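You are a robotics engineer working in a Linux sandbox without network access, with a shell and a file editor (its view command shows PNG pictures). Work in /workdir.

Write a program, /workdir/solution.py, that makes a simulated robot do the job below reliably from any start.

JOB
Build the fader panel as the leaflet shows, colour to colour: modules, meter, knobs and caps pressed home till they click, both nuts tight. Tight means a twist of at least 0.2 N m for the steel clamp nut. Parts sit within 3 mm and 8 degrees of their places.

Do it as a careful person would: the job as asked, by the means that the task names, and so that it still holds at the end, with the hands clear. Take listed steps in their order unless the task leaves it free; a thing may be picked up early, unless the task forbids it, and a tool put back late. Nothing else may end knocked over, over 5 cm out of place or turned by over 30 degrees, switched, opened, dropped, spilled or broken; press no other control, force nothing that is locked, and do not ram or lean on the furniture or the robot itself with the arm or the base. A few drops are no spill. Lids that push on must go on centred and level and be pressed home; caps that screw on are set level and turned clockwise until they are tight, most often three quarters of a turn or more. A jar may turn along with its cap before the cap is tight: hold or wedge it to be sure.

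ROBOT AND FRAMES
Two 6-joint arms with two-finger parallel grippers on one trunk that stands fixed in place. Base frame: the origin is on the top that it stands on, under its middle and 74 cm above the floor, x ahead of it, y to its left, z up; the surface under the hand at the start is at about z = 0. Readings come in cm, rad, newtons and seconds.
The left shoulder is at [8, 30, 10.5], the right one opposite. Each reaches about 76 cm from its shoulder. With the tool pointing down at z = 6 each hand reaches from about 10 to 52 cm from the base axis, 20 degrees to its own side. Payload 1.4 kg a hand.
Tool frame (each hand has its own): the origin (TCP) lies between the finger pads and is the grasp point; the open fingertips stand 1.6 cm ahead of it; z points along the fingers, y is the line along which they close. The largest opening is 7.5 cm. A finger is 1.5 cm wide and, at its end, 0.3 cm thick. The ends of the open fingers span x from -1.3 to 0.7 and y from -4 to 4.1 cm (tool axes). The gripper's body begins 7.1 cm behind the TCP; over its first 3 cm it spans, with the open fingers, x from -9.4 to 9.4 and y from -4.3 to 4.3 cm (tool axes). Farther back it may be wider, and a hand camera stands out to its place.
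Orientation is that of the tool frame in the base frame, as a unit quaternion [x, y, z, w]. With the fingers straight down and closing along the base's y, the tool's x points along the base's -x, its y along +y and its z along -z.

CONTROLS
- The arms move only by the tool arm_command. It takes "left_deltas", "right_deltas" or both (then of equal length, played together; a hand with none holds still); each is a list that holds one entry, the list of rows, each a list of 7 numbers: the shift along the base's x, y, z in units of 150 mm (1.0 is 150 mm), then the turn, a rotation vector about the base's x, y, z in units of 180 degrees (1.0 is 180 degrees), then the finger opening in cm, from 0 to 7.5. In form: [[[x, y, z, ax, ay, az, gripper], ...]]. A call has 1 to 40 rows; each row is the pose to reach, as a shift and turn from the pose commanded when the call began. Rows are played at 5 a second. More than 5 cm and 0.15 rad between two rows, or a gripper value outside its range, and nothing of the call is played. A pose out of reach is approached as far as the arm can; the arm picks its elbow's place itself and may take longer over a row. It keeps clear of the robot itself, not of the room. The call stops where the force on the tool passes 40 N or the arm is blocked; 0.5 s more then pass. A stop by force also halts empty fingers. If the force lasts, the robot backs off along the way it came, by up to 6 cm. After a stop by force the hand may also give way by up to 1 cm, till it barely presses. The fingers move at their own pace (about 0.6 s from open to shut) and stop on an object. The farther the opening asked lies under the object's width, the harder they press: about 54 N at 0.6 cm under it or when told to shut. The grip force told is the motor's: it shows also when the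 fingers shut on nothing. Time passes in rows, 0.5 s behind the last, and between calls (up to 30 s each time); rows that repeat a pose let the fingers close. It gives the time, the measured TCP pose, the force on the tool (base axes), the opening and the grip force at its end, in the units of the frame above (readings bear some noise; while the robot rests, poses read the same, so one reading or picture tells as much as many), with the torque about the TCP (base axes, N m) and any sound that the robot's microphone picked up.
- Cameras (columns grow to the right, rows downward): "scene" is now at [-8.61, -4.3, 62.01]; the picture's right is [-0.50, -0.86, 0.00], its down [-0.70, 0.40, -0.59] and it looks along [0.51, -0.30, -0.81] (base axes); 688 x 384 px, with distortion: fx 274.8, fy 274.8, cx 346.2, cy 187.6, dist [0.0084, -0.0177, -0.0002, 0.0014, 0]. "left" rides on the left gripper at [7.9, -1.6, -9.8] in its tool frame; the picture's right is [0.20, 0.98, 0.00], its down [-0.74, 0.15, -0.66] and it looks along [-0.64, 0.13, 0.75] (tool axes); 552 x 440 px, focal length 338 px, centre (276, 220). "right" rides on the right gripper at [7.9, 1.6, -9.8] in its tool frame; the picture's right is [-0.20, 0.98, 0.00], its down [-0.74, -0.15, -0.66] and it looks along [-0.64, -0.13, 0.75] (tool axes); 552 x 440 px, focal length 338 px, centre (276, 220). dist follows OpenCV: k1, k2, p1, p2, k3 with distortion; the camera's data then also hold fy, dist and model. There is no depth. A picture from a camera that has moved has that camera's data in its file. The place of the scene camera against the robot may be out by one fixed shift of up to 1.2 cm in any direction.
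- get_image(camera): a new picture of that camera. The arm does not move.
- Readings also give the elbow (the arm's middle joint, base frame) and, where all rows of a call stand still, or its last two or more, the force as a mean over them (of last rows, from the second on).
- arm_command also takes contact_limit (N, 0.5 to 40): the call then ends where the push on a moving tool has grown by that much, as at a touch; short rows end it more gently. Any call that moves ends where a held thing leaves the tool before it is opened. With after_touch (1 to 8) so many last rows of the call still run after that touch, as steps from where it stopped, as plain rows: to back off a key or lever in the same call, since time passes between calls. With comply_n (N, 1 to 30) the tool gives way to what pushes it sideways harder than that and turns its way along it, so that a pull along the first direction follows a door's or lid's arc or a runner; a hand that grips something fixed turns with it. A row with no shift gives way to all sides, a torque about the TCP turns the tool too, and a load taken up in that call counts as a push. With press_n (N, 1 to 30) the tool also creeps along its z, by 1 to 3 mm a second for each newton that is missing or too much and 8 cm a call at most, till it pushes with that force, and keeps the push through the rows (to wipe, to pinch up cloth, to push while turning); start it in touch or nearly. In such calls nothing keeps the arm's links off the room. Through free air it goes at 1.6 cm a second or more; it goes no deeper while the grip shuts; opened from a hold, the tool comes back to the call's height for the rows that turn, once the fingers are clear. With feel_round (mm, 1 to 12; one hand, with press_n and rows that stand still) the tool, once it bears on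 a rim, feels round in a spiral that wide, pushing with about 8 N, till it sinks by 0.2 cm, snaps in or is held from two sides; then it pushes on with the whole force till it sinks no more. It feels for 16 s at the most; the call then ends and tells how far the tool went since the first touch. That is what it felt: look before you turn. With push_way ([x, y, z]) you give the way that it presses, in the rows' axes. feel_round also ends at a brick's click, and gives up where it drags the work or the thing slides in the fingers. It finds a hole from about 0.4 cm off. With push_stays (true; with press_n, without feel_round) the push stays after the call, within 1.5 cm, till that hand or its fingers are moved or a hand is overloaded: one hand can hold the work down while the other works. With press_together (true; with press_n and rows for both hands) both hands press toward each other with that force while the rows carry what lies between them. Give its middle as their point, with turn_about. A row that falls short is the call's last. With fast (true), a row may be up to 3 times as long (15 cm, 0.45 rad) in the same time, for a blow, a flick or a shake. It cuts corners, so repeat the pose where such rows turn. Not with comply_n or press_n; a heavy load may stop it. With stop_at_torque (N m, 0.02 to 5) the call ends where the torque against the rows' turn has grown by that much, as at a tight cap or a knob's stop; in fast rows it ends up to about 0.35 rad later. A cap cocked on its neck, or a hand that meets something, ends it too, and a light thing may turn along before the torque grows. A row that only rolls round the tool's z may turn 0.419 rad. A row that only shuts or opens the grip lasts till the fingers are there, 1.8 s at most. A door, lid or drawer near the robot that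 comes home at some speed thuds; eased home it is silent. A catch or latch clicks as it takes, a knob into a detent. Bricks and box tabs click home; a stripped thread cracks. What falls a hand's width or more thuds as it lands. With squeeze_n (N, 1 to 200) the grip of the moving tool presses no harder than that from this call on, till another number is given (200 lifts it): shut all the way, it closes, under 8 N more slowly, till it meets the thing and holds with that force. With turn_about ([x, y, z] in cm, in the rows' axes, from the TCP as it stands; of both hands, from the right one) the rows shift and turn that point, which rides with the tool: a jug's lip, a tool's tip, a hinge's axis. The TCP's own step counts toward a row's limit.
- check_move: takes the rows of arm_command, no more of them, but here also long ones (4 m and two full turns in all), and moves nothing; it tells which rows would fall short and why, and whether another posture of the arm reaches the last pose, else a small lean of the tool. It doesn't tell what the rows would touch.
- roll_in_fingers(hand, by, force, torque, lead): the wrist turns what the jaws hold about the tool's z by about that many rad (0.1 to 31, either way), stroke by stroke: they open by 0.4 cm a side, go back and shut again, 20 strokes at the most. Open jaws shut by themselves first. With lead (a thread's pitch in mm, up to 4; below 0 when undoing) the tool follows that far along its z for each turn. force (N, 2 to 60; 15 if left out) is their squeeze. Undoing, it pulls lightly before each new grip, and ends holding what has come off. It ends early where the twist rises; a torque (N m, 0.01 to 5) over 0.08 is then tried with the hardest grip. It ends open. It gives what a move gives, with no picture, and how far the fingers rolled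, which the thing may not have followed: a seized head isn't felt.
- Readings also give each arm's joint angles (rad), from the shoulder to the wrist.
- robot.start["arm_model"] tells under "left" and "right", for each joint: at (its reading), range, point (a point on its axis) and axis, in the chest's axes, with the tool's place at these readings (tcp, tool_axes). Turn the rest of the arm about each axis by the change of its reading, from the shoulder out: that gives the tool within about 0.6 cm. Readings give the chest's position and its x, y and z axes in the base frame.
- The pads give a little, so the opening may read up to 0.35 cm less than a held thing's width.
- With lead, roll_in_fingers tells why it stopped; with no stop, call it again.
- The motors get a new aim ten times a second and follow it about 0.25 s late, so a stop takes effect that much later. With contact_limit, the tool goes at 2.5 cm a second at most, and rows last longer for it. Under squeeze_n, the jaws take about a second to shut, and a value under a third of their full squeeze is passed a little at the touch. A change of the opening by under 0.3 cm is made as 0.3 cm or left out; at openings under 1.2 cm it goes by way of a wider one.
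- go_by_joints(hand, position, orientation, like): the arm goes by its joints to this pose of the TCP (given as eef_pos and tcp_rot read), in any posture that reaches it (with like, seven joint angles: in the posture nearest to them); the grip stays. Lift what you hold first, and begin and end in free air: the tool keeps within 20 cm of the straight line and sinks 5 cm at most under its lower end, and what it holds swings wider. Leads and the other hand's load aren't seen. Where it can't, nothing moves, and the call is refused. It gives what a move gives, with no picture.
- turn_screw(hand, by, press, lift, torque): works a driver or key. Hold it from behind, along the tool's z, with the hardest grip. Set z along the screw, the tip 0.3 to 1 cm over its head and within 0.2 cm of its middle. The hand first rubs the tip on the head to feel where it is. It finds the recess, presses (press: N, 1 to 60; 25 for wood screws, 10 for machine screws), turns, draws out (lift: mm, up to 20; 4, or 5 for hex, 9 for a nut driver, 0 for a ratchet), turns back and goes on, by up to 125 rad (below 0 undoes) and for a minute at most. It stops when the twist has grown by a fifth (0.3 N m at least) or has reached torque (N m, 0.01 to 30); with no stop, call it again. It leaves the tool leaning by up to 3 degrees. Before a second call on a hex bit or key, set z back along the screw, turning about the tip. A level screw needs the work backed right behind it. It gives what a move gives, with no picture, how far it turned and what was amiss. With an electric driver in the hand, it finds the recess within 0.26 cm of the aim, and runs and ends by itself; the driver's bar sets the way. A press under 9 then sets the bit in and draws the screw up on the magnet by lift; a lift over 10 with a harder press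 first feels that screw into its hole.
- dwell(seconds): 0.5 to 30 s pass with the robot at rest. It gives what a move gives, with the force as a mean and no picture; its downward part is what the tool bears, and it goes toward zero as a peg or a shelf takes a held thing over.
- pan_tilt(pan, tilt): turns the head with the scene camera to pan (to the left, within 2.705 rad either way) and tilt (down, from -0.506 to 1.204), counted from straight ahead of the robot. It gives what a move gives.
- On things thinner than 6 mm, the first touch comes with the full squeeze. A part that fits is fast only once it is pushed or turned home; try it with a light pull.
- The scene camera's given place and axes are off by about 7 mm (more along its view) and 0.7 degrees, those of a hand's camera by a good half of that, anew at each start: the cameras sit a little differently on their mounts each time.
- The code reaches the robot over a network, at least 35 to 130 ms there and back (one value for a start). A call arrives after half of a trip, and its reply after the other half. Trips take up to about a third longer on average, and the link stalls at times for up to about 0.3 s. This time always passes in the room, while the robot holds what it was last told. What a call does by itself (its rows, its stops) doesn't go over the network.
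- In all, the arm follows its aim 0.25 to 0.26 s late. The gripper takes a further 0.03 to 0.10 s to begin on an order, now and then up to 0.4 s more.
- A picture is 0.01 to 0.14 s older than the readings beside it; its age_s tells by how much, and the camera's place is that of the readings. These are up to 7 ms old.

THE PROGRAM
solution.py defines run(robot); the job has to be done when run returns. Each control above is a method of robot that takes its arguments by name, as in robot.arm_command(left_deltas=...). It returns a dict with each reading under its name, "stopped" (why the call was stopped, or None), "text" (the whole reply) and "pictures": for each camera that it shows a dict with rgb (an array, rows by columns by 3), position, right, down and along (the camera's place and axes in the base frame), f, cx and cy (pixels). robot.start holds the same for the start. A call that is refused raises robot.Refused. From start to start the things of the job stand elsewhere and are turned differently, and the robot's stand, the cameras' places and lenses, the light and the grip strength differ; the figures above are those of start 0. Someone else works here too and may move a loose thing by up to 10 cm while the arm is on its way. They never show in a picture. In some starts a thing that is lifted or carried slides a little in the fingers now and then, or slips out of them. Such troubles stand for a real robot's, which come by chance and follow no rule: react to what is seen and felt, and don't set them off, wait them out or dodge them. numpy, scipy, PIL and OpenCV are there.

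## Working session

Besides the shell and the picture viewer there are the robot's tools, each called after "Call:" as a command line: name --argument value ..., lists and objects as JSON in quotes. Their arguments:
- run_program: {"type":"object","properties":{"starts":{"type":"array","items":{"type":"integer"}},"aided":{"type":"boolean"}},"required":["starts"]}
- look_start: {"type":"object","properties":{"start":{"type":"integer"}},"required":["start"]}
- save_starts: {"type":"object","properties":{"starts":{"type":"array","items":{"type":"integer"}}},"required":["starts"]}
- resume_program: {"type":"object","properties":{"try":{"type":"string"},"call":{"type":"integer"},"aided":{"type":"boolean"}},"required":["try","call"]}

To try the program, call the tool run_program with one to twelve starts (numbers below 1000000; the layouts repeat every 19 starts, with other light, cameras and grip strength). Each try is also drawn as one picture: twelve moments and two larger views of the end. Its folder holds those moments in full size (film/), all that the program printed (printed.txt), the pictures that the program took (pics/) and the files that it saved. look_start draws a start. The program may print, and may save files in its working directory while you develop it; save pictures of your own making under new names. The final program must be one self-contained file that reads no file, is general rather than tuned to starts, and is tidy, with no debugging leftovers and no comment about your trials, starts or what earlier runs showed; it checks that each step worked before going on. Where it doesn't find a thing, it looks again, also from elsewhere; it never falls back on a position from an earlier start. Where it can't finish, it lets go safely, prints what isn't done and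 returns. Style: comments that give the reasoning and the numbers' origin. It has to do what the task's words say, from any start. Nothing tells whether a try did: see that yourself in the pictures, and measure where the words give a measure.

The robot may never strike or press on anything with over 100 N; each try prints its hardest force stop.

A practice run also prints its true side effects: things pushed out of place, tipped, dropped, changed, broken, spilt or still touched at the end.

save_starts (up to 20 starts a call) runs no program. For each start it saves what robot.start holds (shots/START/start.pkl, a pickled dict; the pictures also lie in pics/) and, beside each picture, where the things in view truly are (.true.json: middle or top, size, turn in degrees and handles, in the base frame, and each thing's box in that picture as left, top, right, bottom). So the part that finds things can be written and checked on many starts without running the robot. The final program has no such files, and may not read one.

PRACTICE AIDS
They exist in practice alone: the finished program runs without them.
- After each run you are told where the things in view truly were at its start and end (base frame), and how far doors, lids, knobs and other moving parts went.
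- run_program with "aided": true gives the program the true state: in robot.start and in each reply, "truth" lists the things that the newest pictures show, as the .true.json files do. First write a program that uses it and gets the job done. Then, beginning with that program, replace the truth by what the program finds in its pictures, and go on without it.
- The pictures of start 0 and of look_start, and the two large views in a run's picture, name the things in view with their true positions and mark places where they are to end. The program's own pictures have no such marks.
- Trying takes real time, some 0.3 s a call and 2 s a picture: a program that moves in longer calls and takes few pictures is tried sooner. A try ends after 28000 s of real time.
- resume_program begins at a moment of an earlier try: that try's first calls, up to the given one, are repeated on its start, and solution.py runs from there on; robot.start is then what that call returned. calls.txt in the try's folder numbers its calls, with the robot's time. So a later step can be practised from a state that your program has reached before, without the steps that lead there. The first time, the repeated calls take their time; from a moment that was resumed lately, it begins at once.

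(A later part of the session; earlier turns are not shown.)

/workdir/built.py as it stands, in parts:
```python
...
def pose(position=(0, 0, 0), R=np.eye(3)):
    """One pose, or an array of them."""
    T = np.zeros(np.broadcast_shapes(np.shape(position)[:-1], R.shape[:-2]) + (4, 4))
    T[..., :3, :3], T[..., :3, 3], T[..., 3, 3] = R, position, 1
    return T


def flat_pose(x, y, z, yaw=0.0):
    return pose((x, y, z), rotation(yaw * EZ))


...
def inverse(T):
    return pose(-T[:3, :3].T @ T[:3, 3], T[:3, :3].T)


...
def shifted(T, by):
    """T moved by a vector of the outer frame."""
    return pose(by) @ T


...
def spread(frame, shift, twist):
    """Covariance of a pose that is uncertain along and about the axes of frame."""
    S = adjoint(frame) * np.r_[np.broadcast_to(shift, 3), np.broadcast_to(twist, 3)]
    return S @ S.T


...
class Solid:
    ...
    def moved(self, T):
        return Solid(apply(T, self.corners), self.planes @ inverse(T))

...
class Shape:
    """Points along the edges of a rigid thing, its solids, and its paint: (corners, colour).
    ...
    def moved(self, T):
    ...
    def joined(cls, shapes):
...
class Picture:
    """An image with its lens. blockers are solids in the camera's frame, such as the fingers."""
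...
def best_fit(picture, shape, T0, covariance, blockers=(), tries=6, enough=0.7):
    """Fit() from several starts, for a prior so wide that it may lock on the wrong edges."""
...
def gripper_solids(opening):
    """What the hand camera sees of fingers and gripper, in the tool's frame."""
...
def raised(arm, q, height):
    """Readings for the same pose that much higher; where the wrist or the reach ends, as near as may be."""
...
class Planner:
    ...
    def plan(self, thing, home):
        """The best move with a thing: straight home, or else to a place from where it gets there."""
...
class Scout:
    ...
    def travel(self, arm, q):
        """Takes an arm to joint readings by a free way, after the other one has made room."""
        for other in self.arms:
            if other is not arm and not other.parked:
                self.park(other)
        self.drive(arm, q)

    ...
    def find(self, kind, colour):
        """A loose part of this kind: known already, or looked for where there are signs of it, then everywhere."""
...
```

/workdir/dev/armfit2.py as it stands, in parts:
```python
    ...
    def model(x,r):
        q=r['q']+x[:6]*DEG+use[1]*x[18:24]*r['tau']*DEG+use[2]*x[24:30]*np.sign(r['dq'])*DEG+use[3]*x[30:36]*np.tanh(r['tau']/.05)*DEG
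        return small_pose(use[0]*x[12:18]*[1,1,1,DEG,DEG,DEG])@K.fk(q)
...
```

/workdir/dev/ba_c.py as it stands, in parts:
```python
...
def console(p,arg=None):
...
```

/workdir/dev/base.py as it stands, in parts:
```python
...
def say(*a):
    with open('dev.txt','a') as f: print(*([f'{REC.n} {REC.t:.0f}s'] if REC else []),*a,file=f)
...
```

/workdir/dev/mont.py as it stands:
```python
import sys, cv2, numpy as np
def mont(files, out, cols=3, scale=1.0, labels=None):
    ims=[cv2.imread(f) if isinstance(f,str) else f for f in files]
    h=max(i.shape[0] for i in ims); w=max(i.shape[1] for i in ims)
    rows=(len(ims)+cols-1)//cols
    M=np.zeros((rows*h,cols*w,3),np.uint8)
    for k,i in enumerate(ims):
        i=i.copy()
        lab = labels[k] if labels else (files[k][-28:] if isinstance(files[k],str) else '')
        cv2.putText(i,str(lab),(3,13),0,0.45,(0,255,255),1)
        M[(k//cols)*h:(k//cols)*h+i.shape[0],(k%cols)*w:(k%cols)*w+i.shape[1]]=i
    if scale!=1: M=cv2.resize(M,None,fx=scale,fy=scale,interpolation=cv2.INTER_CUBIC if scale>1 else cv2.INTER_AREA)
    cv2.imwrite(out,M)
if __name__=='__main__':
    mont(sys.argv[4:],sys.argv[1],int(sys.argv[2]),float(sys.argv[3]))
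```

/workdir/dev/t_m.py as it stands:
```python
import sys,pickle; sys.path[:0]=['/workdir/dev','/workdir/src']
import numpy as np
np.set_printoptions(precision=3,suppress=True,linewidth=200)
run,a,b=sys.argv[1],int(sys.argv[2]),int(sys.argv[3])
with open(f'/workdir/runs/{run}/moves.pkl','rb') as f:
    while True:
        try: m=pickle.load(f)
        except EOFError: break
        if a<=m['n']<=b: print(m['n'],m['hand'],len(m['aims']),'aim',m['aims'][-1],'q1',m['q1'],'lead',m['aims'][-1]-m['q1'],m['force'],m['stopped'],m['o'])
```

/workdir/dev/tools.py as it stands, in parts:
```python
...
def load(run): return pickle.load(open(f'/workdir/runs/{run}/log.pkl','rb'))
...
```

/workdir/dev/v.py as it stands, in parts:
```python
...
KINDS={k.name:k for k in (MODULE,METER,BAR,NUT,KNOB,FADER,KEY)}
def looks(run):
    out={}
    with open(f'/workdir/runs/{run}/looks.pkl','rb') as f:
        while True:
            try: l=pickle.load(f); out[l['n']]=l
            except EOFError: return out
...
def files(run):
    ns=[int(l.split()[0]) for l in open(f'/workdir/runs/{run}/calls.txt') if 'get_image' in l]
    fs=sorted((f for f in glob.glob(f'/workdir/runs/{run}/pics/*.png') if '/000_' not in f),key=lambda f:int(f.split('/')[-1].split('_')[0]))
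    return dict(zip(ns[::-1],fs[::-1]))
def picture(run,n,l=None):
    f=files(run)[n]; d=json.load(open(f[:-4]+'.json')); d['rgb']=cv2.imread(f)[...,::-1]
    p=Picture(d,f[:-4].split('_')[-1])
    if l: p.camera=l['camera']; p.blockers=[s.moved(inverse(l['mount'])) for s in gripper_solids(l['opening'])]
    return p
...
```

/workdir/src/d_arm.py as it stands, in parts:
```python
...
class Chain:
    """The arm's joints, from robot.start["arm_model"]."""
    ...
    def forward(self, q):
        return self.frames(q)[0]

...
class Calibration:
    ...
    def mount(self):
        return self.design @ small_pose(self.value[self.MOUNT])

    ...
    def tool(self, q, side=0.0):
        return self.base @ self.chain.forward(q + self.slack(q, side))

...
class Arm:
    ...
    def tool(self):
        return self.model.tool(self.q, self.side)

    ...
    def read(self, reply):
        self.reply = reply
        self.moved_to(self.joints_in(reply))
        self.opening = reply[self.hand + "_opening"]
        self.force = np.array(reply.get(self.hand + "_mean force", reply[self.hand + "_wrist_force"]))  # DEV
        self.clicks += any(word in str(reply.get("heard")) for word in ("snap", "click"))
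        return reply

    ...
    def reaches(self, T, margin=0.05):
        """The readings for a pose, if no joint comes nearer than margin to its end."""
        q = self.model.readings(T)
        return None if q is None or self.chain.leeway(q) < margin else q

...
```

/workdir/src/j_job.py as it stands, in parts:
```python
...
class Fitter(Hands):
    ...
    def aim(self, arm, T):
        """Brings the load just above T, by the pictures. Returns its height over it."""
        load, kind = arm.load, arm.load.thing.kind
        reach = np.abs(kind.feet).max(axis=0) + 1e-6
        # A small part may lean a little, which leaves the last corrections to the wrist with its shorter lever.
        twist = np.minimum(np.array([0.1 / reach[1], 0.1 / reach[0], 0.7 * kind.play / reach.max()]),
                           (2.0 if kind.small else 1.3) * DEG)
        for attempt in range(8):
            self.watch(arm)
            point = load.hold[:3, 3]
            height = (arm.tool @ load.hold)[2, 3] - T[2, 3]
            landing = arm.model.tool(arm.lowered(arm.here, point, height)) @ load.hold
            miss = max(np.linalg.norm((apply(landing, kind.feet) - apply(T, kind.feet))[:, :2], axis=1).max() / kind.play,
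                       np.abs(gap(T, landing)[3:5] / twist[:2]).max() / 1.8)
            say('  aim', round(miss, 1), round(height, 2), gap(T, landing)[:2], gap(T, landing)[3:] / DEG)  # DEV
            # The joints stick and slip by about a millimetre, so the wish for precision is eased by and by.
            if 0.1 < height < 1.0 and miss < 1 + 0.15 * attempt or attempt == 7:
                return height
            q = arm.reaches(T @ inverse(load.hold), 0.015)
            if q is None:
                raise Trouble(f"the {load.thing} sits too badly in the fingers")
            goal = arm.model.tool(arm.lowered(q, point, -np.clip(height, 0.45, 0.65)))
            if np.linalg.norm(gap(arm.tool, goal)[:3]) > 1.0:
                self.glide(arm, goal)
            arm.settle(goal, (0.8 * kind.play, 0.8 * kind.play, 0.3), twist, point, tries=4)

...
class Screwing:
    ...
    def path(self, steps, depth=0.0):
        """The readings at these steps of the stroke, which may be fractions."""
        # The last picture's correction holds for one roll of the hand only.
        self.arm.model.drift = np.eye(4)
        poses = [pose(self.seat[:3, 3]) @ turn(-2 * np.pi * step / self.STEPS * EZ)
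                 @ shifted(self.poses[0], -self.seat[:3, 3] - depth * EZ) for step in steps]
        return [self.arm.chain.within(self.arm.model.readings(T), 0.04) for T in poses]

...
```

```bash
cd /workdir; awk '$1>=238 && $1<=335' runs/029_start8/dev.txt | cut -c1-190 | head -64; awk '$1>=469 && $1<=500' runs/029_start8/dev.txt | cut -c1-190 
```

```text
238 295s    look right 0.74 479 2.5 [ 0.    0.08 -0.01] [ 0.1  -0.09  0.13]
238 295s  confirm meter 0.9 81 [-0.04 -0.02  0.03] [ 0.02  0.28 -0.22]
238 295s ===== None clamp bar cpu 22
238 295s  plan clamp bar [47.16 -4.39  2.24] 0 0.05 True ('right', True, 1.0, 6, 3.6)
240 300s    look right free 0.18 195
240 300s  inspect [48.3  -1.03  2.29]
242 302s    look right free 0.09 211
242 302s  sweep 0 [47.16 -4.39  2.24]
244 306s    look right 0.69 209 1.5 [ 0.07 -0.06  0.01] [-0.05 -0.07 -0.07]
246 311s    look right 0.85 496 2.2 [ 0.03  0.09 -0.03] [ 0.1   0.07 -0.03]
248 313s    look right free 0.1 90
250 316s    look right 0.86 1057 5.3 [ 0.09 -0.11 -0.05] [-0.09  0.05 -0.5 ]
252 318s    look right 0.84 336 5.9 [ 0.25 -0.08 -0.06] [-0.05 -0.29 -0.23]
252 318s  inspect [47.83 -2.8   2.24]
254 321s    look right 0.69 328 2.9 [-0.03  0.05  0.14] [ 0.22 -0.11 -0.04]
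254 321s  sweep 1 [47.16 -4.39  2.24]
256 324s    look right 0.87 556 8.1 [0.15 0.13 0.38] [ 0.72 -0.63 -0.06]
258 328s    look right free 0.0 0
260 335s    look right 0.87 452 2.5 [-0.09  0.05  0.02] [-0.01  0.02  0.22]
262 338s    look right 0.82 1379 2.0 [-0.01 -0.03 -0.01] [ 0.13  0.14 -0.07]
264 343s    look right free 0.0 0
266 349s    look right 0.85 633 3.5 [0.1  0.05 0.07] [ 0.15 -0.31 -0.01]
269 360s    look right free 0.0 0
271 364s    look right 0.89 917 1.7 [-0.01 -0.06 -0.01] [-0.08  0.09 -0.07]
273 366s    look right 0.8 499 3.2 [-0.09  0.12  0.08] [ 0.12 -0.09  0.17]
275 371s    look right free 0.0 0
278 375s    look left free 0.0 0
280 378s    look left free 0.0 0
282 383s    look left free 0.61 22
284 389s    look left free 0.0 0
286 395s    look left 0.85 496 1.3 [0.03 0.05 0.04] [ 0.02 -0.03  0.02]
288 397s    look left 0.88 640 1.8 [-0.01 -0.04  0.01] [-0.16  0.    0.02]
288 397s  plan clamp bar [47.19 -4.48  2.24] 0 0.09 True ('right', True, 1.0, 6, 3.6)
291 408s    look right free 0.26 165
291 408s  plan clamp bar [46.74 -5.1   1.92] 1 0.15 True ('right', True, 2.1, 6, 3.6)
293 410s    look right 0.74 214 5.0 [0.   0.18 0.25] [ 0.33 -0.29  0.15]
293 410s  plan clamp bar [47.04 -4.63  2.29] 0 0.05 True ('right', True, 0.7, 6, 3.6)
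297 414s  at pick [0.06 0.02 0.15] [-1.2 -1.2 -1.4]
298 415s  gripped 1.96 2.0
300 416s    look right 0.78 242 6.3 [-0.21 -0.16 -0.1 ] [-0.3   0.33  0.08] load 0.97 [-0.1  -0.    1.42] [-0.03 -1.98 -0.56]
302 419s    look right free 0.14 543 load 0.98 [-0.09  0.    1.43] [-0.02 -2.05 -0.59]
302 419s   aim 5.4 0.59 [-0.31 -0.1 ] [-1.45  1.64 -0.35]
307 422s    look right 0.81 513 3.2 [-0.14  0.08 -0.03] [-0.05  0.08  0.2 ] load 0.98 [-0.09  0.    1.43] [-0.01 -2.39 -0.52]
307 422s   aim 3.7 0.74 [-0.04  0.25] [ 0.33 -0.14  0.28]
312 426s    look right 0.8 521 3.3 [-0.13  0.06 -0.1 ] [-0.11  0.14  0.17] load 0.98 [-0.09  0.    1.43] [-0.02 -2.37 -0.52]
312 426s   aim 2.1 0.56 [-0.09 -0.1 ] [-0.48 -0.27 -0.12]
315 427s    look right 0.82 518 2.3 [-0.09  0.07  0.01] [0.01 0.04 0.11] load 0.98 [-0.09  0.01  1.43] [-0.01 -2.41 -0.53]
315 427s   aim 0.5 0.7 [ 0.01 -0.02] [-0.32 -0.39  0.07]
317 428s    look right 0.79 504 0.4 [-0.05  0.05  0.07] [ 0.06 -0.2   0.1 ] load 0.6 [ 0.04 -0.01  1.47] [ 0.04 -1.59  0.46]
317 428s  ## dip clamp bar [ 0.02 -0.17 -0.13] 0.11 [-1.38 -0.13 -0.92] [-4.2 -2.4  0.7] 0.0
319 430s    look right 0.8 510 3.2 [-0.13  0.06 -0.1 ] [-0.07  0.17  0.12] load 0.6 [ 0.04 -0.01  1.47] [ 0.03 -1.62  0.44]
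319 430s   aim 3.9 0.3 [ 0.09 -0.14] [-0.95 -0.71 -0.88]
324 433s    look right 0.81 515 1.3 [-0.05  0.03 -0.01] [-0.01  0.01  0.06] load 0.6 [ 0.04 -0.    1.47] [ 0.04 -1.67  0.43]
324 433s   aim 0.9 0.57 [ 0.06 -0.01] [-0.39 -0.41  0.02]
326 434s    look right 0.78 504 0.4 [-0.01  0.06  0.08] [ 0.13 -0.19  0.08] load 0.61 [ 0.04 -0.01  1.48] [ 0.02 -1.22  0.36]
326 434s  ## dip clamp bar [ 0.05 -0.02 -0.14] 0.04 [-1.04 -0.18  0.17] [-3.7 -3.9 -0.4] 0.0
328 435s    look right 0.8 513 1.9 [-0.04  0.01 -0.06] [-0.07  0.03  0.12] load 0.61 [ 0.04 -0.01  1.48] [ 0.02 -1.28  0.35]
328 435s   aim 1.4 0.27 [ 0.06 -0.02] [-0.71 -0.44  0.2 ]
331 436s    look right 0.81 517 2.3 [-0.07 -0.01 -0.09] [-0.13  0.12  0.07] load 0.61 [ 0.04 -0.01  1.47] [ 0.03 -1.32  0.34]
331 436s   aim 1.1 0.42 [-0.04 -0.04] [-0.51 -0.41  0.14]
333 438s    look right 0.8 500 0.3 [-0.06 -0.03  0.06] [-0.04 -0.14 -0.  ] load 0.61 [ 0.03 -0.01  1.47] [ 0.02 -1.12  0.28]
333 438s  ## dip clamp bar [-0.06 -0.05 -0.14] -0.02 [-0.71 -0.41  0.13] [-1.7 -2.1  1.8] 0.0
335 438s    look right 0.81 513 2.3 [-0.03  0.08 -0.06] [0.04 0.03 0.08] load 0.6 [ 0.05 -0.01  1.48] [ 0.02 -0.85  0.36]
335 438s   aim 2.0 0.13 [-0.07 -0.1 ] [-1.23 -0.23  0.12]
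469 519s    look right 0.81 492 0.2 [-0.01 -0.01  0.04] [-0.05 -0.09 -0.1 ] load 0.6 [ 0.01 -0.03  1.37] [-0.03 -0.88  0.23]
469 519s  ## dip clamp bar [ 0.08 -0.13 -0.23] -0.17 [-0.35  0.36 -0.13] [-3.3 -2.6  1.6] 0.0
470 520s TROUBLE the clamp bar doesn't go in
472 523s    look right 0.82 93 2.8 [ 0.09 -0.08 -0.01] [-0.01 -0.04 -0.18] load 0.6 [ 0.02 -0.03  1.38] [-0.01 -0.97  0.3 ]
472 523s  lay down at [ 37.67 -29.43   2.41] 5 0.9
477 528s    look right 0.83 88 2.1 [ 0.01 -0.08 -0.02] [-0.    0.03 -0.14]
477 528s  plan clamp bar [ 37.28 -29.46   2.14] 0 0.08 True ('right', True, 0.2, 0, 3.6)
479 530s    look right 0.87 80 1.4 [-0.05 -0.02 -0.05] [-0.05  0.14 -0.  ]
479 530s  plan clamp bar [ 37.16 -29.48   2.17] 0 0.06 True ('right', True, 0.2, 0, 3.6)
482 533s  at pick [-0.08 -0.01 -0.06] [1.2 0.8 0.4]
483 534s  gripped 0.0 2.0
486 537s TROUBLE the fingers didn't get the clamp bar as planned
486 537s  inspect [ 37.16 -29.48   2.17]
488 540s    look right free 0.97 50
488 540s  plan clamp bar [ 37.88 -29.13   1.5 ] 0 0.06 True ('right', True, 0.6, 0, 3.6)
490 543s    look right 0.86 71 1.6 [0.   0.07 0.03] [ 0.08 -0.03  0.04]
490 543s  plan clamp bar [ 37.9  -29.06   1.44] 0 0.01 True ('right', True, 0.4, 0, 3.6)
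494 548s  at pick [-0.04 -0.    0.03] [ 2.9  0.2 -0.6]
495 548s  gripped 1.96 2.0
497 550s    look right 0.85 81 1.9 [ 0.   -0.06 -0.05] [ 0.01  0.08 -0.11] load 0.98 [-0.    0.    1.32] [ 0.02  0.47 -0.13]
499 553s    look right 0.8 589 4.4 [-0.14  0.14 -0.13] [-0.08  0.14  0.27] load 0.99 [0.   0.   1.32] [ 0.02  0.44 -0.21]
499 553s   aim 12.7 0.57 [-0.62  0.37] [-1.19  1.69  1.11]
```

```bash
cd /workdir; python dev/v.py 029_start8 240,302,315,317,319,499 0 1 3 o
```

```text
(no output)
```

View /workdir/view/a.png

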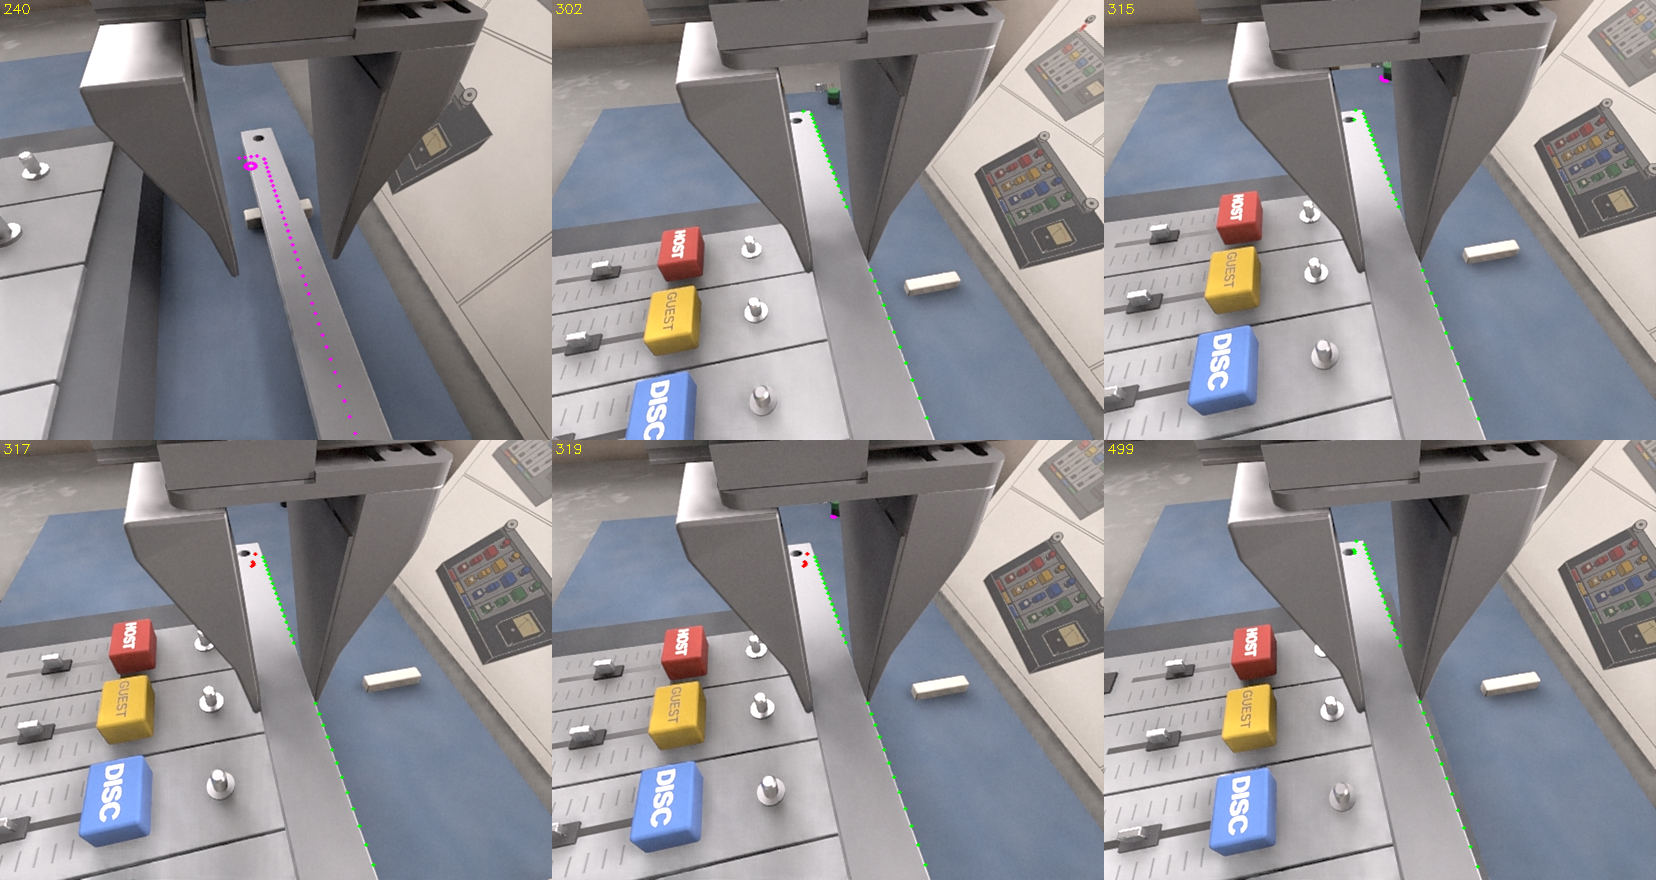

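```bash
cd /workdir; cat > dev/t_still.py <<'E'
import sys; sys.path[:0]=['/workdir/dev','/workdir/src']
from v import *
np.set_printoptions(precision=2,suppress=True,linewidth=200)
for run in sys.argv[1:]:
    st=pickle.load(open(f'/workdir/shots/{run.split("start")[1]}/start.pkl','rb'))
    L=looks(run); F=files(run); rec={'left':[],'right':[]}
    ch={h:Chain(st,h) for h in rec}
    for n,l in L.items():
        d=json.load(open(F[n][:-4]+'.json'))
        G=pose(d['position'],Rotation.from_matrix(np.c_[d['right'],d['down'],d['along']]).as_matrix())
        rec[l['hand']].append((n,inverse(ch[l['hand']].forward(l['q']))@G,d.get('age_s')))
    for h,r in rec.items():
        if not r: continue
        v=np.array([gap(r[0][1],x[1]) for x in r]); v-=np.median(v,axis=0)
        a=np.linalg.norm(v[:,:3],axis=1); b=np.linalg.norm(v[:,3:],axis=1)/DEG
        print(run,h,len(r),'pos',np.percentile(a,[50,90,99]),'ang',np.percentile(b,[50,90,99]))
        print('   ',[(r[i][0],round(a[i],2),round(b[i],1)) for i in range(len(r)) if b[i]>0.5 or a[i]>0.35])
E
python dev/t_still.py 029_start8 029_start0 029_start4 029_start5 2>&1 | sed 's/np.float64//g' | cut -c1-700; python dev/t_m.py 029_start8 238 241;  python dev/t_m.py 029_start8 288 301
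```

```text
029_start8 left 114 pos [0.09 0.17 0.23] ang [0.21 0.91 1.23]
    [(15, (0.07), (0.6)), (18, (0.23), (0.5)), (278, (0.21), (0.6)), (578, (0.16), (1.0)), (590, (0.2), (0.9)), (597, (0.16), (1.1)), (609, (0.17), (0.9)), (615, (0.23), (1.3)), (621, (0.16), (1.0)), (627, (0.16), (1.0)), (633, (0.2), (1.0)), (639, (0.17), (1.2)), (645, (0.19), (1.1)), (651, (0.19), (1.2)), (657, (0.11), (0.5)), (663, (0.13), (0.6)), (669, (0.17), (1.1)), (675, (0.17), (1.1)), (808, (0.1), (0.9))]
029_start8 right 272 pos [0.12 0.21 0.39] ang [0.17 0.35 1.19]
    [(51, (0.26), (0.7)), (58, (0.11), (0.6)), (246, (0.13), (0.5)), (248, (0.09), (0.5)), (250, (0.09), (0.6)), (252, (0.08), (0.6)), (256, (0.16), (0.6)), (713, (0.39), (1.2)), (719, (0.39), (1.2)), (725, (0.39), (1.2)), (731, (0.4), (1.3)), (737, (0.35), (1.1)), (744, (0.29), (0.7)), (750, (0.33), (1.1)), (764, (0.4), (1.3)), (779, (0.41), (1.2))]
029_start0 left 57 pos [0.09 0.14 0.26] ang [0.17 0.4  0.81]
    [(9, (0.14), (0.7)), (15, (0.27), (0.7)), (18, (0.26), (0.9)), (27, (0.24), (0.5)), (31, (0.21), (0.6))]
029_start0 right 257 pos [0.11 0.34 0.54] ang [0.18 1.19 2.01]
    [(42, (0.07), (0.6)), (55, (0.12), (0.8)), (57, (0.32), (0.7)), (316, (0.33), (1.0)), (322, (0.47), (1.6)), (328, (0.97), (3.5)), (334, (0.42), (1.3)), (340, (0.44), (1.3)), (346, (0.4), (1.3)), (353, (0.47), (1.3)), (359, (0.4), (1.4)), (365, (0.39), (1.1)), (371, (0.38), (1.2)), (377, (0.29), (0.6)), (384, (0.3), (0.7)), (390, (0.47), (1.5)), (396, (0.44), (1.4)), (402, (0.45), (1.3)), (408, (0.35), (1.1)), (414, (0.43), (1.3)), (420, (0.37), (1.1)), (426, (0.27), (0.6)), (432, (0.35), (1.1)), (461, (0.23), (0.7)), (529, (0.39), (1.5)), (535, (0.31), (1.1)), (541, (0.34), (1.3)), (548, (0.3), (1.3)), (554, (0.29), (1.1)), (560, (0.28), (0.7)), (566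, (0.37), (1.5)), (572, (0.23), (0.6))
029_start4 left 107 pos [0.1  0.22 0.27] ang [0.35 1.48 1.73]
    [(18, (0.18), (1.4)), (21, (0.21), (0.7)), (23, (0.1), (0.6)), (29, (0.23), (0.8)), (162, (0.06), (0.5)), (338, (0.11), (0.6)), (342, (0.19), (0.8)), (376, (0.22), (0.8)), (382, (0.22), (0.7)), (426, (0.19), (0.7)), (436, (0.15), (0.7)), (464, (0.19), (0.7)), (466, (0.18), (0.5)), (470, (0.13), (0.6)), (476, (0.24), (0.7)), (587, (0.06), (0.6)), (594, (0.25), (1.6)), (601, (0.27), (1.7)), (607, (0.23), (1.7)), (613, (0.24), (1.6)), (620, (0.23), (1.6)), (627, (0.2), (1.4)), (634, (0.04), (0.5)), (640, (0.07), (0.8)), (647, (0.2), (1.4)), (653, (0.21), (1.5)), (659, (0.2), (1.5)), (671, (0.26), (1.7)), (678, (0.27), (1.6)), (685, (0.14), (1.4)), (691, (0.2), (1.5)), (697, (0.23), (1.6)), 
029_start4 right 144 pos [0.14 0.22 0.3 ] ang [0.2  0.57 0.98]
    [(44, (0.06), (0.6)), (47, (0.31), (0.7)), (49, (0.01), (1.0)), (51, (0.33), (1.0)), (58, (0.17), (1.0)), (62, (0.3), (0.6)), (75, (0.2), (0.5)), (239, (0.18), (0.5)), (307, (0.11), (0.6)), (309, (0.1), (0.5)), (313, (0.17), (0.5)), (321, (0.09), (0.5)), (327, (0.28), (0.6)), (363, (0.03), (0.6)), (397, (0.2), (0.9)), (403, (0.15), (0.9)), (413, (0.23), (0.7)), (445, (0.16), (0.8)), (455, (0.18), (0.7)), (751, (0.27), (1.5))]
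Traceback (most recent call last):
  File "/workdir/dev/t_still.py", line 9, in <module>
    d=json.load(open(F[n][:-4]+'.json'))
                     ~^^^
KeyError: 616
238 right 6 aim [ 0.653  0.891  0.702  1.362  1.464 -0.974] q1 [ 0.648  0.909  0.71   1.36   1.47  -0.965] lead [ 0.005 -0.018 -0.008  0.002 -0.006 -0.009] [4.8 3.8 1.4] None {}
240 right 6 aim [ 0.623  0.727  0.893  1.354  1.534 -0.459] q1 [ 0.628  0.759  0.871  1.382  1.524 -0.469] lead [-0.005 -0.032  0.022 -0.028  0.01   0.01 ] [5.3 4.9 1.2] None {}
288 left 1 aim [-0.886 -0.095  1.855  1.361  1.588  0.02 ] q1 [-0.878 -0.108  1.873  1.37   1.581 -0.007] lead [-0.008  0.013 -0.018 -0.009  0.007  0.027] [-0.9 -3.1 -1.6] None {}
289 right 6 aim [ 0.634  0.892  0.715  1.355  1.46  -0.983] q1 [ 0.639  0.949  0.686  1.358  1.463 -0.974] lead [-0.005 -0.057  0.029 -0.003 -0.003 -0.009] [5.6 4.3 0.1] None {}
291 right 7 aim [ 0.629  0.838  0.812  1.319  1.486 -0.948] q1 [ 0.637  0.871  0.796  1.337  1.477 -0.956] lead [-0.008 -0.033  0.016 -0.018  0.009  0.008] [6.1 4.4 1.4] None {}
293 right 3 aim [ 0.646  0.855  0.9    1.214  1.463 -0.979] q1 [ 0.644  0.878  0.908  1.225  1.471 -0.97 ] lead [ 0.002 -0.023 -0.008 -0.011 -0.008 -0.009] [6.1 4.3 0.1] None {}
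294 right 1 aim [ 0.642  0.874  0.865  1.223  1.488 -0.943] q1 [ 0.642  0.874  0.88   1.215  1.48  -0.955] lead [-0.    -0.    -0.015  0.008  0.008  0.012] [-1.1 -0.6 -1.1] None {}
295 right 1 aim [ 0.64   0.872  0.907  1.232  1.467 -0.973] q1 [ 0.641  0.878  0.909  1.218  1.477 -0.96 ] lead [-0.001 -0.006 -0.002  0.014 -0.01  -0.013] [1.7 2.2 0.2] None {}
296 right 1 aim [ 0.639  0.876  0.869  1.237  1.477 -0.975] q1 [ 0.641  0.874  0.885  1.225  1.478 -0.963] lead [-0.002  0.002 -0.016  0.012 -0.001 -0.012] [-1.2 -1.2 -1.4] None {}
297 right 1 aim [ 0.639  0.876  0.869  1.237  1.477 -0.975] q1 [ 0.639  0.873  0.88   1.234  1.478 -0.965] lead [-0.     0.003 -0.011  0.003 -0.001 -0.01 ] [-2.5  -2.09 -0.56] None {'squeeze_n': 200}
298 right 4 aim [ 0.637  0.915  0.697  1.387  1.478 -0.963] q1 [ 0.639  0.892  0.721  1.363  1.48  -0.965] lead [-0.002  0.023 -0.024  0.024 -0.002  0.002] [-6.1 -4.2 -2.4] None {}
300 right 7 aim [ 0.776  0.578  1.111  1.284  1.516 -0.811] q1 [ 0.777  0.613  1.1    1.309  1.504 -0.817] lead [-0.001 -0.035  0.011 -0.025  0.012  0.006] [5.  4.4 0.9] None {}
```

```bash
cd /workdir; cat > dev/t_wide.py <<'E'
import sys; sys.path[:0]=['/workdir/dev','/workdir/src']
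from v import *
np.set_printoptions(precision=2,suppress=True,linewidth=200,legacy='1.25')
run=sys.argv[1]; L=looks(run)
for n in map(int,sys.argv[2].split(',')):
    l=L[n]; p=picture(run,n,l); C=l['console']
    built=Shape.joined([CONSOLE]+[KINDS[k].shapes[c].moved(inverse(C)@T) for k,c,T,s,d in l['things'] if s and k!='nut'])
    if l['load']: p.blockers+=[s.moved(inverse(l['mount'])@l['load'][2]) for s in KINDS[l['load'][0]].shapes[l['load'][1]].solids]
    d=json.load(open(files(run)[n][:-4]+'.json'))
    for sh,tw in ((.1,.2),(.3,.6),(.8,1.5)):
        fit=best_fit(p,built,inverse(p.camera)@C,spread(inverse(l['mount']),sh,tw*DEG),tries=4)
        g=gap(p.camera@inverse(l['mount']),C@inverse(l['mount']@fit.T))
        print(n,d.get('age_s'),sh,round(fit.support,2),fit.count,g[:3],g[3:]/DEG)
E
python dev/t_wide.py 029_start8 240,242,248,256,291,302; sed -n 238,243p runs/029_start8/calls.txt
```

```text
240 0.019 0.1 0.38 199 [-0.21 -0.04  0.04] [-0.35  0.03 -0.57]
240 0.019 0.3 0.41 198 [-0.29 -0.08 -0.06] [-0.64 -0.22 -0.54]
240 0.019 0.8 0.77 191 [-0.74 -0.56 -1.18] [-1.34  1.68 -0.  ]
242 0.027 0.1 0.37 206 [ 0.34 -0.06  0.3 ] [0.07 0.05 0.06]
242 0.027 0.3 0.87 205 [0.25 0.34 0.42] [ 1.24 -1.08  0.14]
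242 0.027 0.8 0.9 205 [0.23 0.34 0.45] [ 1.27 -1.32  0.14]
248 0.039 0.1 0.53 103 [-0.38 -0.02 -0.07] [-0.07  0.31  0.08]
248 0.039 0.3 0.85 113 [-0.43 -0.25 -0.44] [-0.54  0.32 -0.31]
248 0.039 0.8 0.87 114 [-0.31 -0.33 -0.46] [-0.57  0.93 -0.34]
256 0.036 0.1 0.88 564 [-0.04  0.06  0.14] [-0.02 -0.02 -0.09]
256 0.036 0.3 0.88 562 [0.   0.06 0.23] [ 0.05  0.15 -0.13]
256 0.036 0.8 0.88 560 [0.04 0.05 0.29] [ 0.12  0.28 -0.16]
291 0.048 0.1 0.29 161 [ 0.12  0.02 -0.01] [-0.05 -0.06 -0.16]
291 0.048 0.3 0.66 165 [0.32 0.23 0.62] [ 0.57 -1.25  0.38]
291 0.048 0.8 0.68 164 [0.3  0.24 0.64] [ 0.67 -1.51  0.32]
302 0.048 0.1 0.14 559 [-0.01 -0.09  0.26] [0.22 0.15 0.14]
302 0.048 0.3 0.19 544 [ 0.81 -0.03  0.55] [-0.46 -0.05  0.91]
302 0.048 0.8 0.82 476 [0.83 1.07 1.53] [ 2.75 -2.88  0.22]
238 295.4 s get_image
239 299.5 s arm_command
240 299.6 s get_image
241 302.4 s arm_command
242 302.4 s get_image
243 306.5 s arm_command
```

```bash
cd /workdir; for s in 0 1 2 3 4 5 7 8; do echo "== $s: $(grep -c '   look' runs/029_start$s/dev.txt)"; grep "   look" runs/029_start$s/dev.txt | awk '($5=="free" && $7>100) || ($5!="free" && $7>5.5)' | cut -c1-90 | head -12; done
```

```text
== 0: 314
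322 361s    look right 0.6 453 8.5 [ 0.14 -0.05  0.04] [-0.07 -0.42  0.42]
328 370s    look right free 0.18 451
340 387s    look right 0.81 448 6.4 [0.06 0.01 0.03] [-0.07 -0.28  0.42]
346 394s    look right 0.8 451 6.9 [ 0.06 -0.03  0.07] [-0.08 -0.27  0.42]
353 402s    look right 0.82 462 8.5 [0.08 0.04 0.06] [-0.05 -0.37  0.58]
359 409s    look right 0.82 461 7.9 [ 0.01 -0.02  0.03] [-0.13 -0.24  0.55]
371 424s    look right 0.83 458 5.7 [0.03 0.04 0.1 ] [ 0.02 -0.3   0.39]
390 446s    look right 0.78 443 7.5 [0.05 0.03 0.06] [-0.02 -0.31  0.51]
396 453s    look right 0.78 445 6.5 [ 0.02 -0.01 -0.02] [-0.11 -0.2   0.43]
402 461s    look right 0.78 447 7.2 [0.06 0.03 0.06] [-0.02 -0.33  0.49]
459 546s    look right 0.73 471 6.2 [-0.17  0.14 -0.08] [0.28 0.07 0.08]
524 648s    look right 0.82 587 5.6 [0.01 0.02 0.05] [ 0.19  0.16 -0.31]
== 1: 266
410 506s    look right 0.74 495 8.4 [0.   0.09 0.09] [-0.07 -0.15  0.73]
417 517s    look right 0.76 501 8.4 [-0.01  0.11  0.04] [-0.03 -0.07  0.75]
424 528s    look right 0.83 503 7.3 [0.01 0.14 0.07] [-0.01 -0.09  0.66]
430 538s    look right 0.67 501 8.4 [-0.01  0.08  0.06] [-0.11 -0.13  0.72]
437 548s    look right 0.72 502 8.2 [-0.03  0.11  0.01] [ 0.06 -0.11  0.7 ]
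444 559s    look right 0.69 506 7.3 [-0.03  0.07  0.01] [-0.05 -0.04  0.63]
464 585s    look right 0.75 493 7.9 [-0.05  0.11  0.  ] [ 0.02 -0.06  0.69]
478 602s    look right 0.82 495 5.9 [0.01 0.07 0.02] [-0.04 -0.1   0.51]
496 625s    look left free 0.49 318
== 2: 92
51 73s    look right 0.91 570 6.8 [-0.13  0.06  0.09] [ 0.32  0.46 -0.44]
57 88s    look right 0.92 523 7.3 [ 0.1  -0.03  0.09] [-0.25 -0.36  0.45]
== 3: 340
283 329s    look right 0.78 461 6.9 [-0.08  0.11 -0.02] [-0.05 -0.05  0.62]
290 343s    look right 0.68 456 9.4 [-0.05  0.13 -0.  ] [-0.06 -0.13  0.83]
297 354s    look right 0.66 481 8.6 [-0.04  0.05  0.01] [-0.09 -0.14  0.7 ]
303 364s    look right free 0.39 480
309 374s    look right 0.74 481 7.0 [-0.08  0.11 -0.01] [-0.03 -0.04  0.63]
315 384s    look right 0.66 477 7.7 [-0.07  0.09 -0.02] [-0.03  0.05  0.68]
362 442s    look right 0.77 699 11.3 [-0.01  0.02  0.07] [-0.22 -0.08  0.89]
368 456s    look right 0.77 703 10.6 [0.01 0.04 0.09] [-0.17 -0.09  0.86]
374 466s    look right 0.76 711 7.7 [-0.01  0.09  0.02] [-0.14 -0.02  0.67]
386 486s    look right 0.73 704 7.9 [0.01 0.06 0.08] [-0.13 -0.08  0.65]
393 497s    look right 0.69 711 9.9 [0.04 0.02 0.06] [-0.15 -0.17  0.77]
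420 534s    look right 0.73 710 7.9 [0.02 0.06 0.05] [-0.13 -0.1   0.66]
== 4: 251
18 26s    look left 0.93 578 10.9 [ 0.06  0.11 -0.11] [0.12 0.06 1.1 ]
110 150s    look right free 0.41 236
237 259s    look right free 0.14 273
241 267s    look right free 0.23 282
243 269s    look right free 0.23 278
245 271s    look right free 0.26 286
301 323s    look right free 0.1 243
751 1023s    look right 0.64 565 6.1 [-0.03 -0.06  0.01] [-0.08 -0.01  0.41]
== 5: 577
142 213s    look left 0.83 460 8.2 [-0.28  0.24 -0.36] [ 0.67  0.7  -0.23] load 0.85 [ 0.2
375 500s    look left free 0.47 279
689 954s    look left free 0.11 537
698 975s    look right free 0.46 149
818 1232s    look right free 0.23 107
930 1454s    look right free 0.43 211
1129 1847s    look right free 0.37 156
1193 1973s    look right free 0.38 189
1219 2027s    look right free 0.47 110
1221 2032s    look right free 0.28 208
1223 2037s    look right free 0.48 168
1352 2312s    look right free 0.44 139
== 7: 97
41 66s    look right 0.91 562 8.0 [0.41 0.33 0.09] [ 1.31 -0.81  0.47]
44 69s    look right 0.84 445 8.3 [ 0.05 -0.33  0.1 ] [-0.97 -0.21  0.46]
== 8: 386
33 59s    look right free 0.55 643
240 300s    look right free 0.18 195
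242 302s    look right free 0.09 211
252 318s    look right 0.84 336 5.9 [ 0.25 -0.08 -0.06] [-0.05 -0.29 -0.23]
256 324s    look right 0.87 556 8.1 [0.15 0.13 0.38] [ 0.72 -0.63 -0.06]
291 408s    look right free 0.26 165
300 416s    look right 0.78 242 6.3 [-0.21 -0.16 -0.1 ] [-0.3   0.33  0.08] load 0.97 [-0.
302 419s    look right free 0.14 543 load 0.98 [-0.09  0.    1.43] [-0.02 -2.05 -0.59]
737 851s    look right 0.81 537 6.0 [0.02 0.06 0.08] [ 0.03 -0.26  0.46]
779 906s    look right 0.79 538 6.1 [0.   0.09 0.07] [ 0.07 -0.23  0.49]
```

```bash
cd /workdir; python dev/t_wide.py 029_start4 110,237,241,243,245,301; awk '$1>=235 && $1<=250' runs/029_start4/dev.txt | cut -c1-190;  python dev/t_m.py 029_start4 235 246; python dev/v.py 029_start4 110,237,241,243,245,301 0 1 3 o
```

```text
110 0.035 0.1 0.41 236 [ 0.09 -0.04  0.  ] [-0.24 -0.06 -0.03]
110 0.035 0.3 0.41 236 [ 0.08 -0.03  0.01] [-0.42 -0.11 -0.08]
110 0.035 0.8 0.41 236 [ 0.07 -0.02  0.01] [-0.45 -0.14 -0.09]
237 0.048 0.1 0.21 287 [-0.24 -0.12 -0.15] [ 0.09  0.06 -0.14]
237 0.048 0.3 0.77 306 [-0.77 -0.82 -1.09] [-1.87  1.13  0.38]
237 0.048 0.8 0.79 306 [-0.75 -0.83 -1.14] [-2.09  1.24  0.34]
241 0.038 0.1 0.72 295 [-0.19 -0.4  -0.29] [-0.12  0.12  0.  ]
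241 0.038 0.3 0.79 295 [-0.08 -0.46 -0.5 ] [-0.82  0.42 -0.12]
241 0.038 0.8 0.79 295 [-0.06 -0.46 -0.53] [-0.94  0.48 -0.15]
243 0.026 0.1 0.67 287 [-0.31 -0.43 -0.29] [-0.11  0.17  0.06]
243 0.026 0.3 0.76 283 [-0.22 -0.49 -0.52] [-0.95  0.43  0.04]
243 0.026 0.8 0.76 283 [-0.21 -0.49 -0.55] [-1.07  0.49  0.01]
245 0.031 0.1 0.7 298 [-0.24 -0.41 -0.24] [-0.24  0.07  0.07]
245 0.031 0.3 0.76 297 [-0.17 -0.47 -0.42] [-0.83  0.28  0.06]
245 0.031 0.8 0.76 297 [-0.16 -0.48 -0.45] [-0.94  0.32  0.05]
301 0.029 0.1 0.43 290 [-0.44 -0.09  0.23] [0.03 0.18 0.11]
301 0.029 0.3 0.73 276 [-0.9  -0.5  -0.51] [-0.62  1.11 -0.3 ]
301 0.029 0.8 0.78 259 [-0.94 -0.53 -0.73] [-0.45  1.73 -0.23]
237 259s    look right free 0.14 273
237 259s  inspect [34.93  8.51  1.5 ]
239 263s    look right 0.73 254 1.6 [-0.    0.05  0.04] [ 0.04 -0.03  0.12]
239 263s  plan green module [28.24  7.86  3.14] 0 0.31 True ('right', True, 1.3, 12, 4.15)
241 267s    look right free 0.23 282
241 267s  plan green module [28.24  7.86  3.14] 0 0.31 True ('right', True, 1.3, 12, 4.15)
243 269s    look right free 0.23 278
243 269s  plan green module [28.24  7.86  3.14] 0 0.31 True ('right', True, 1.3, 12, 4.15)
245 271s    look right free 0.26 286
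245 271s  plan green module [28.52  8.37  3.45] 1 0.36 True ('right', True, 1.4, 12, 4.15)
247 273s    look right 0.77 273 1.5 [ 0.05 -0.06 -0.02] [-0.04  0.03 -0.06]
247 273s  plan green module [28.2   7.89  3.19] 0 0.16 True ('right', True, 1.3, 12, 4.15)
250 276s  at pick [-0.01 -0.05 -0.05] [ 0.6  0.  -0.7]
235 right 4 aim [0.964 0.809 0.787 1.453 1.753 0.925] q1 [0.969 0.833 0.777 1.45  1.744 0.913] lead [-0.005 -0.024  0.01   0.003  0.009  0.012] [1.9 3.7 0.4] None {}
237 right 6 aim [1.091 0.808 0.831 1.43  1.829 1.135] q1 [1.093 0.833 0.846 1.436 1.817 1.124] lead [-0.002 -0.025 -0.015 -0.006  0.012  0.011] [3.1 5.4 0.4] None {}
239 right 6 aim [0.949 0.808 0.788 1.458 1.719 0.905] q1 [0.946 0.827 0.808 1.443 1.728 0.916] lead [ 0.003 -0.019 -0.02   0.015 -0.009 -0.011] [2.9 3.3 0.2] None {}
241 right 6 aim [0.963 0.811 0.785 1.459 1.75  0.916] q1 [0.956 0.84  0.805 1.445 1.738 0.915] lead [ 0.007 -0.029 -0.02   0.014  0.012  0.001] [ 3.5  3.4 -0.5] None {}
243 right 6 aim [0.958 0.808 0.785 1.459 1.738 0.928] q1 [0.958 0.84  0.798 1.454 1.738 0.922] lead [-0.    -0.032 -0.013  0.005 -0.     0.006] [ 2.9  4.6 -0.5] None {}
245 right 6 aim [0.965 0.847 0.693 1.502 1.719 0.923] q1 [0.958 0.852 0.707 1.487 1.728 0.913] lead [ 0.007 -0.005 -0.014  0.015 -0.009  0.01 ] [-0.3  0.4 -1.2] None {}
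```

View /workdir/view/a.png

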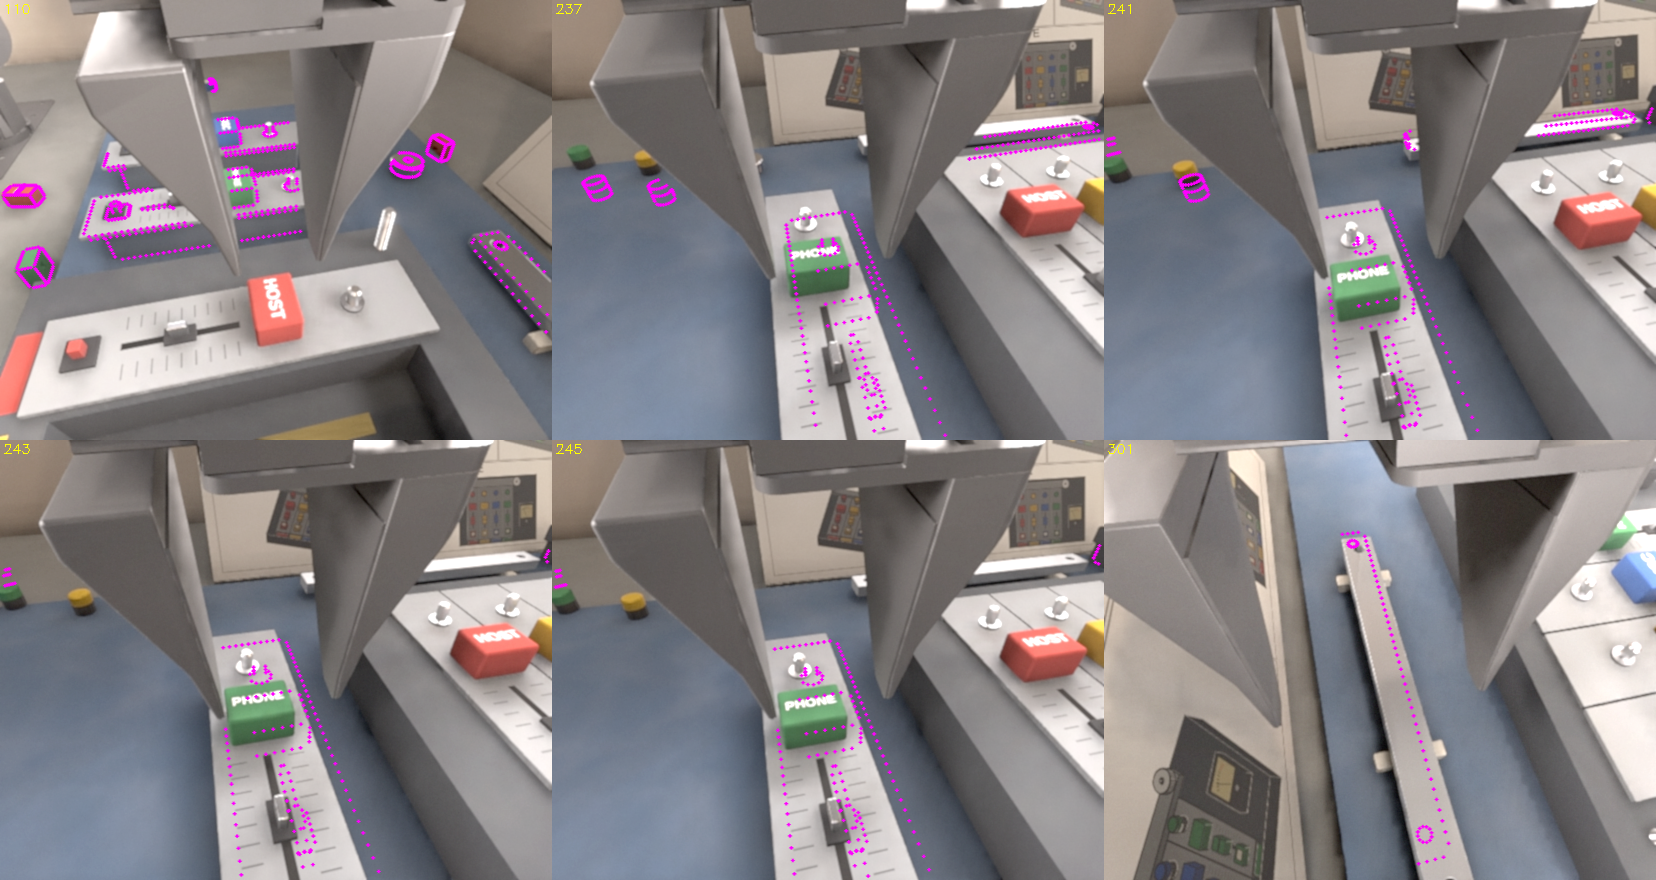

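```bash
cd /workdir
cat > dev/x_ring.py <<'E'
from j_job import *
from base import say
def burst(job,arm,tag,n=5):
    B=job.bench
    for k in range(n):
        arm.model.drift=np.eye(4)
        d=job.robot.get_image(camera=arm.hand)['pictures'][arm.hand]
        p=Picture(d,arm.hand); p.camera=arm.tool@arm.model.mount; back=inverse(arm.model.mount)
        p.blockers=[s.moved(back) for s in gripper_solids(arm.opening)]
        PICS.append((tag,k,p,arm,d.get('age_s'),arm.reply['time_s']))
    job.robot.dwell(seconds=1.0)
PICS=[]
def experiment(job):
    B=job.bench; arm=job.arms[1]
    thing=job.find(BAR,None); home=B.console@flat_pose(STUD_X,0,BAR.seat)
    move=job.planner.plan(thing,home)
    q=arm.reaches(shifted(move.pick,-3*move.down),0.03); arm.grip=move.opening
    goals=[q,np.array([0.777,0.613,1.1,1.309,1.504,-0.817])+np.array([0,-.05,0,0,0,0]),np.array([0.639,0.949,0.686,1.358,1.463,-0.974]),q]
    for i,g in enumerate(goals):
        job.travel(arm,g)
        burst(job,arm,i,4); arm.read(job.robot.dwell(seconds=0.5)); burst(job,arm,i+.5,1)
        for tag,k,p,a,age,t in PICS:
            fit=best_fit(p,B.built,inverse(p.camera)@B.console,spread(inverse(a.model.mount),.8,1.5*DEG),tries=5)
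            e=gap(p.camera@inverse(a.model.mount),B.console@inverse(a.model.mount@fit.T))
            gg=gap(PICS[0][2].given,p.given)
            say(tag,k,age,t,round(fit.support,2),e[:3],e[3:]/DEG,'given',gg[:3],gg[3:]/DEG)
        PICS.clear()
    job.withdraw=lambda:None
E
echo "029_start8 238 x_ring" > dev/resume.txt; ls runs/029_start8/snap_238.pkl; cat solution.py
```

```text
runs/029_start8/snap_238.pkl
import os; os.environ['OPENBLAS_NUM_THREADS']='1'
import sys; sys.path[:0]=['/workdir/dev','/workdir/src']
from drive import run
```

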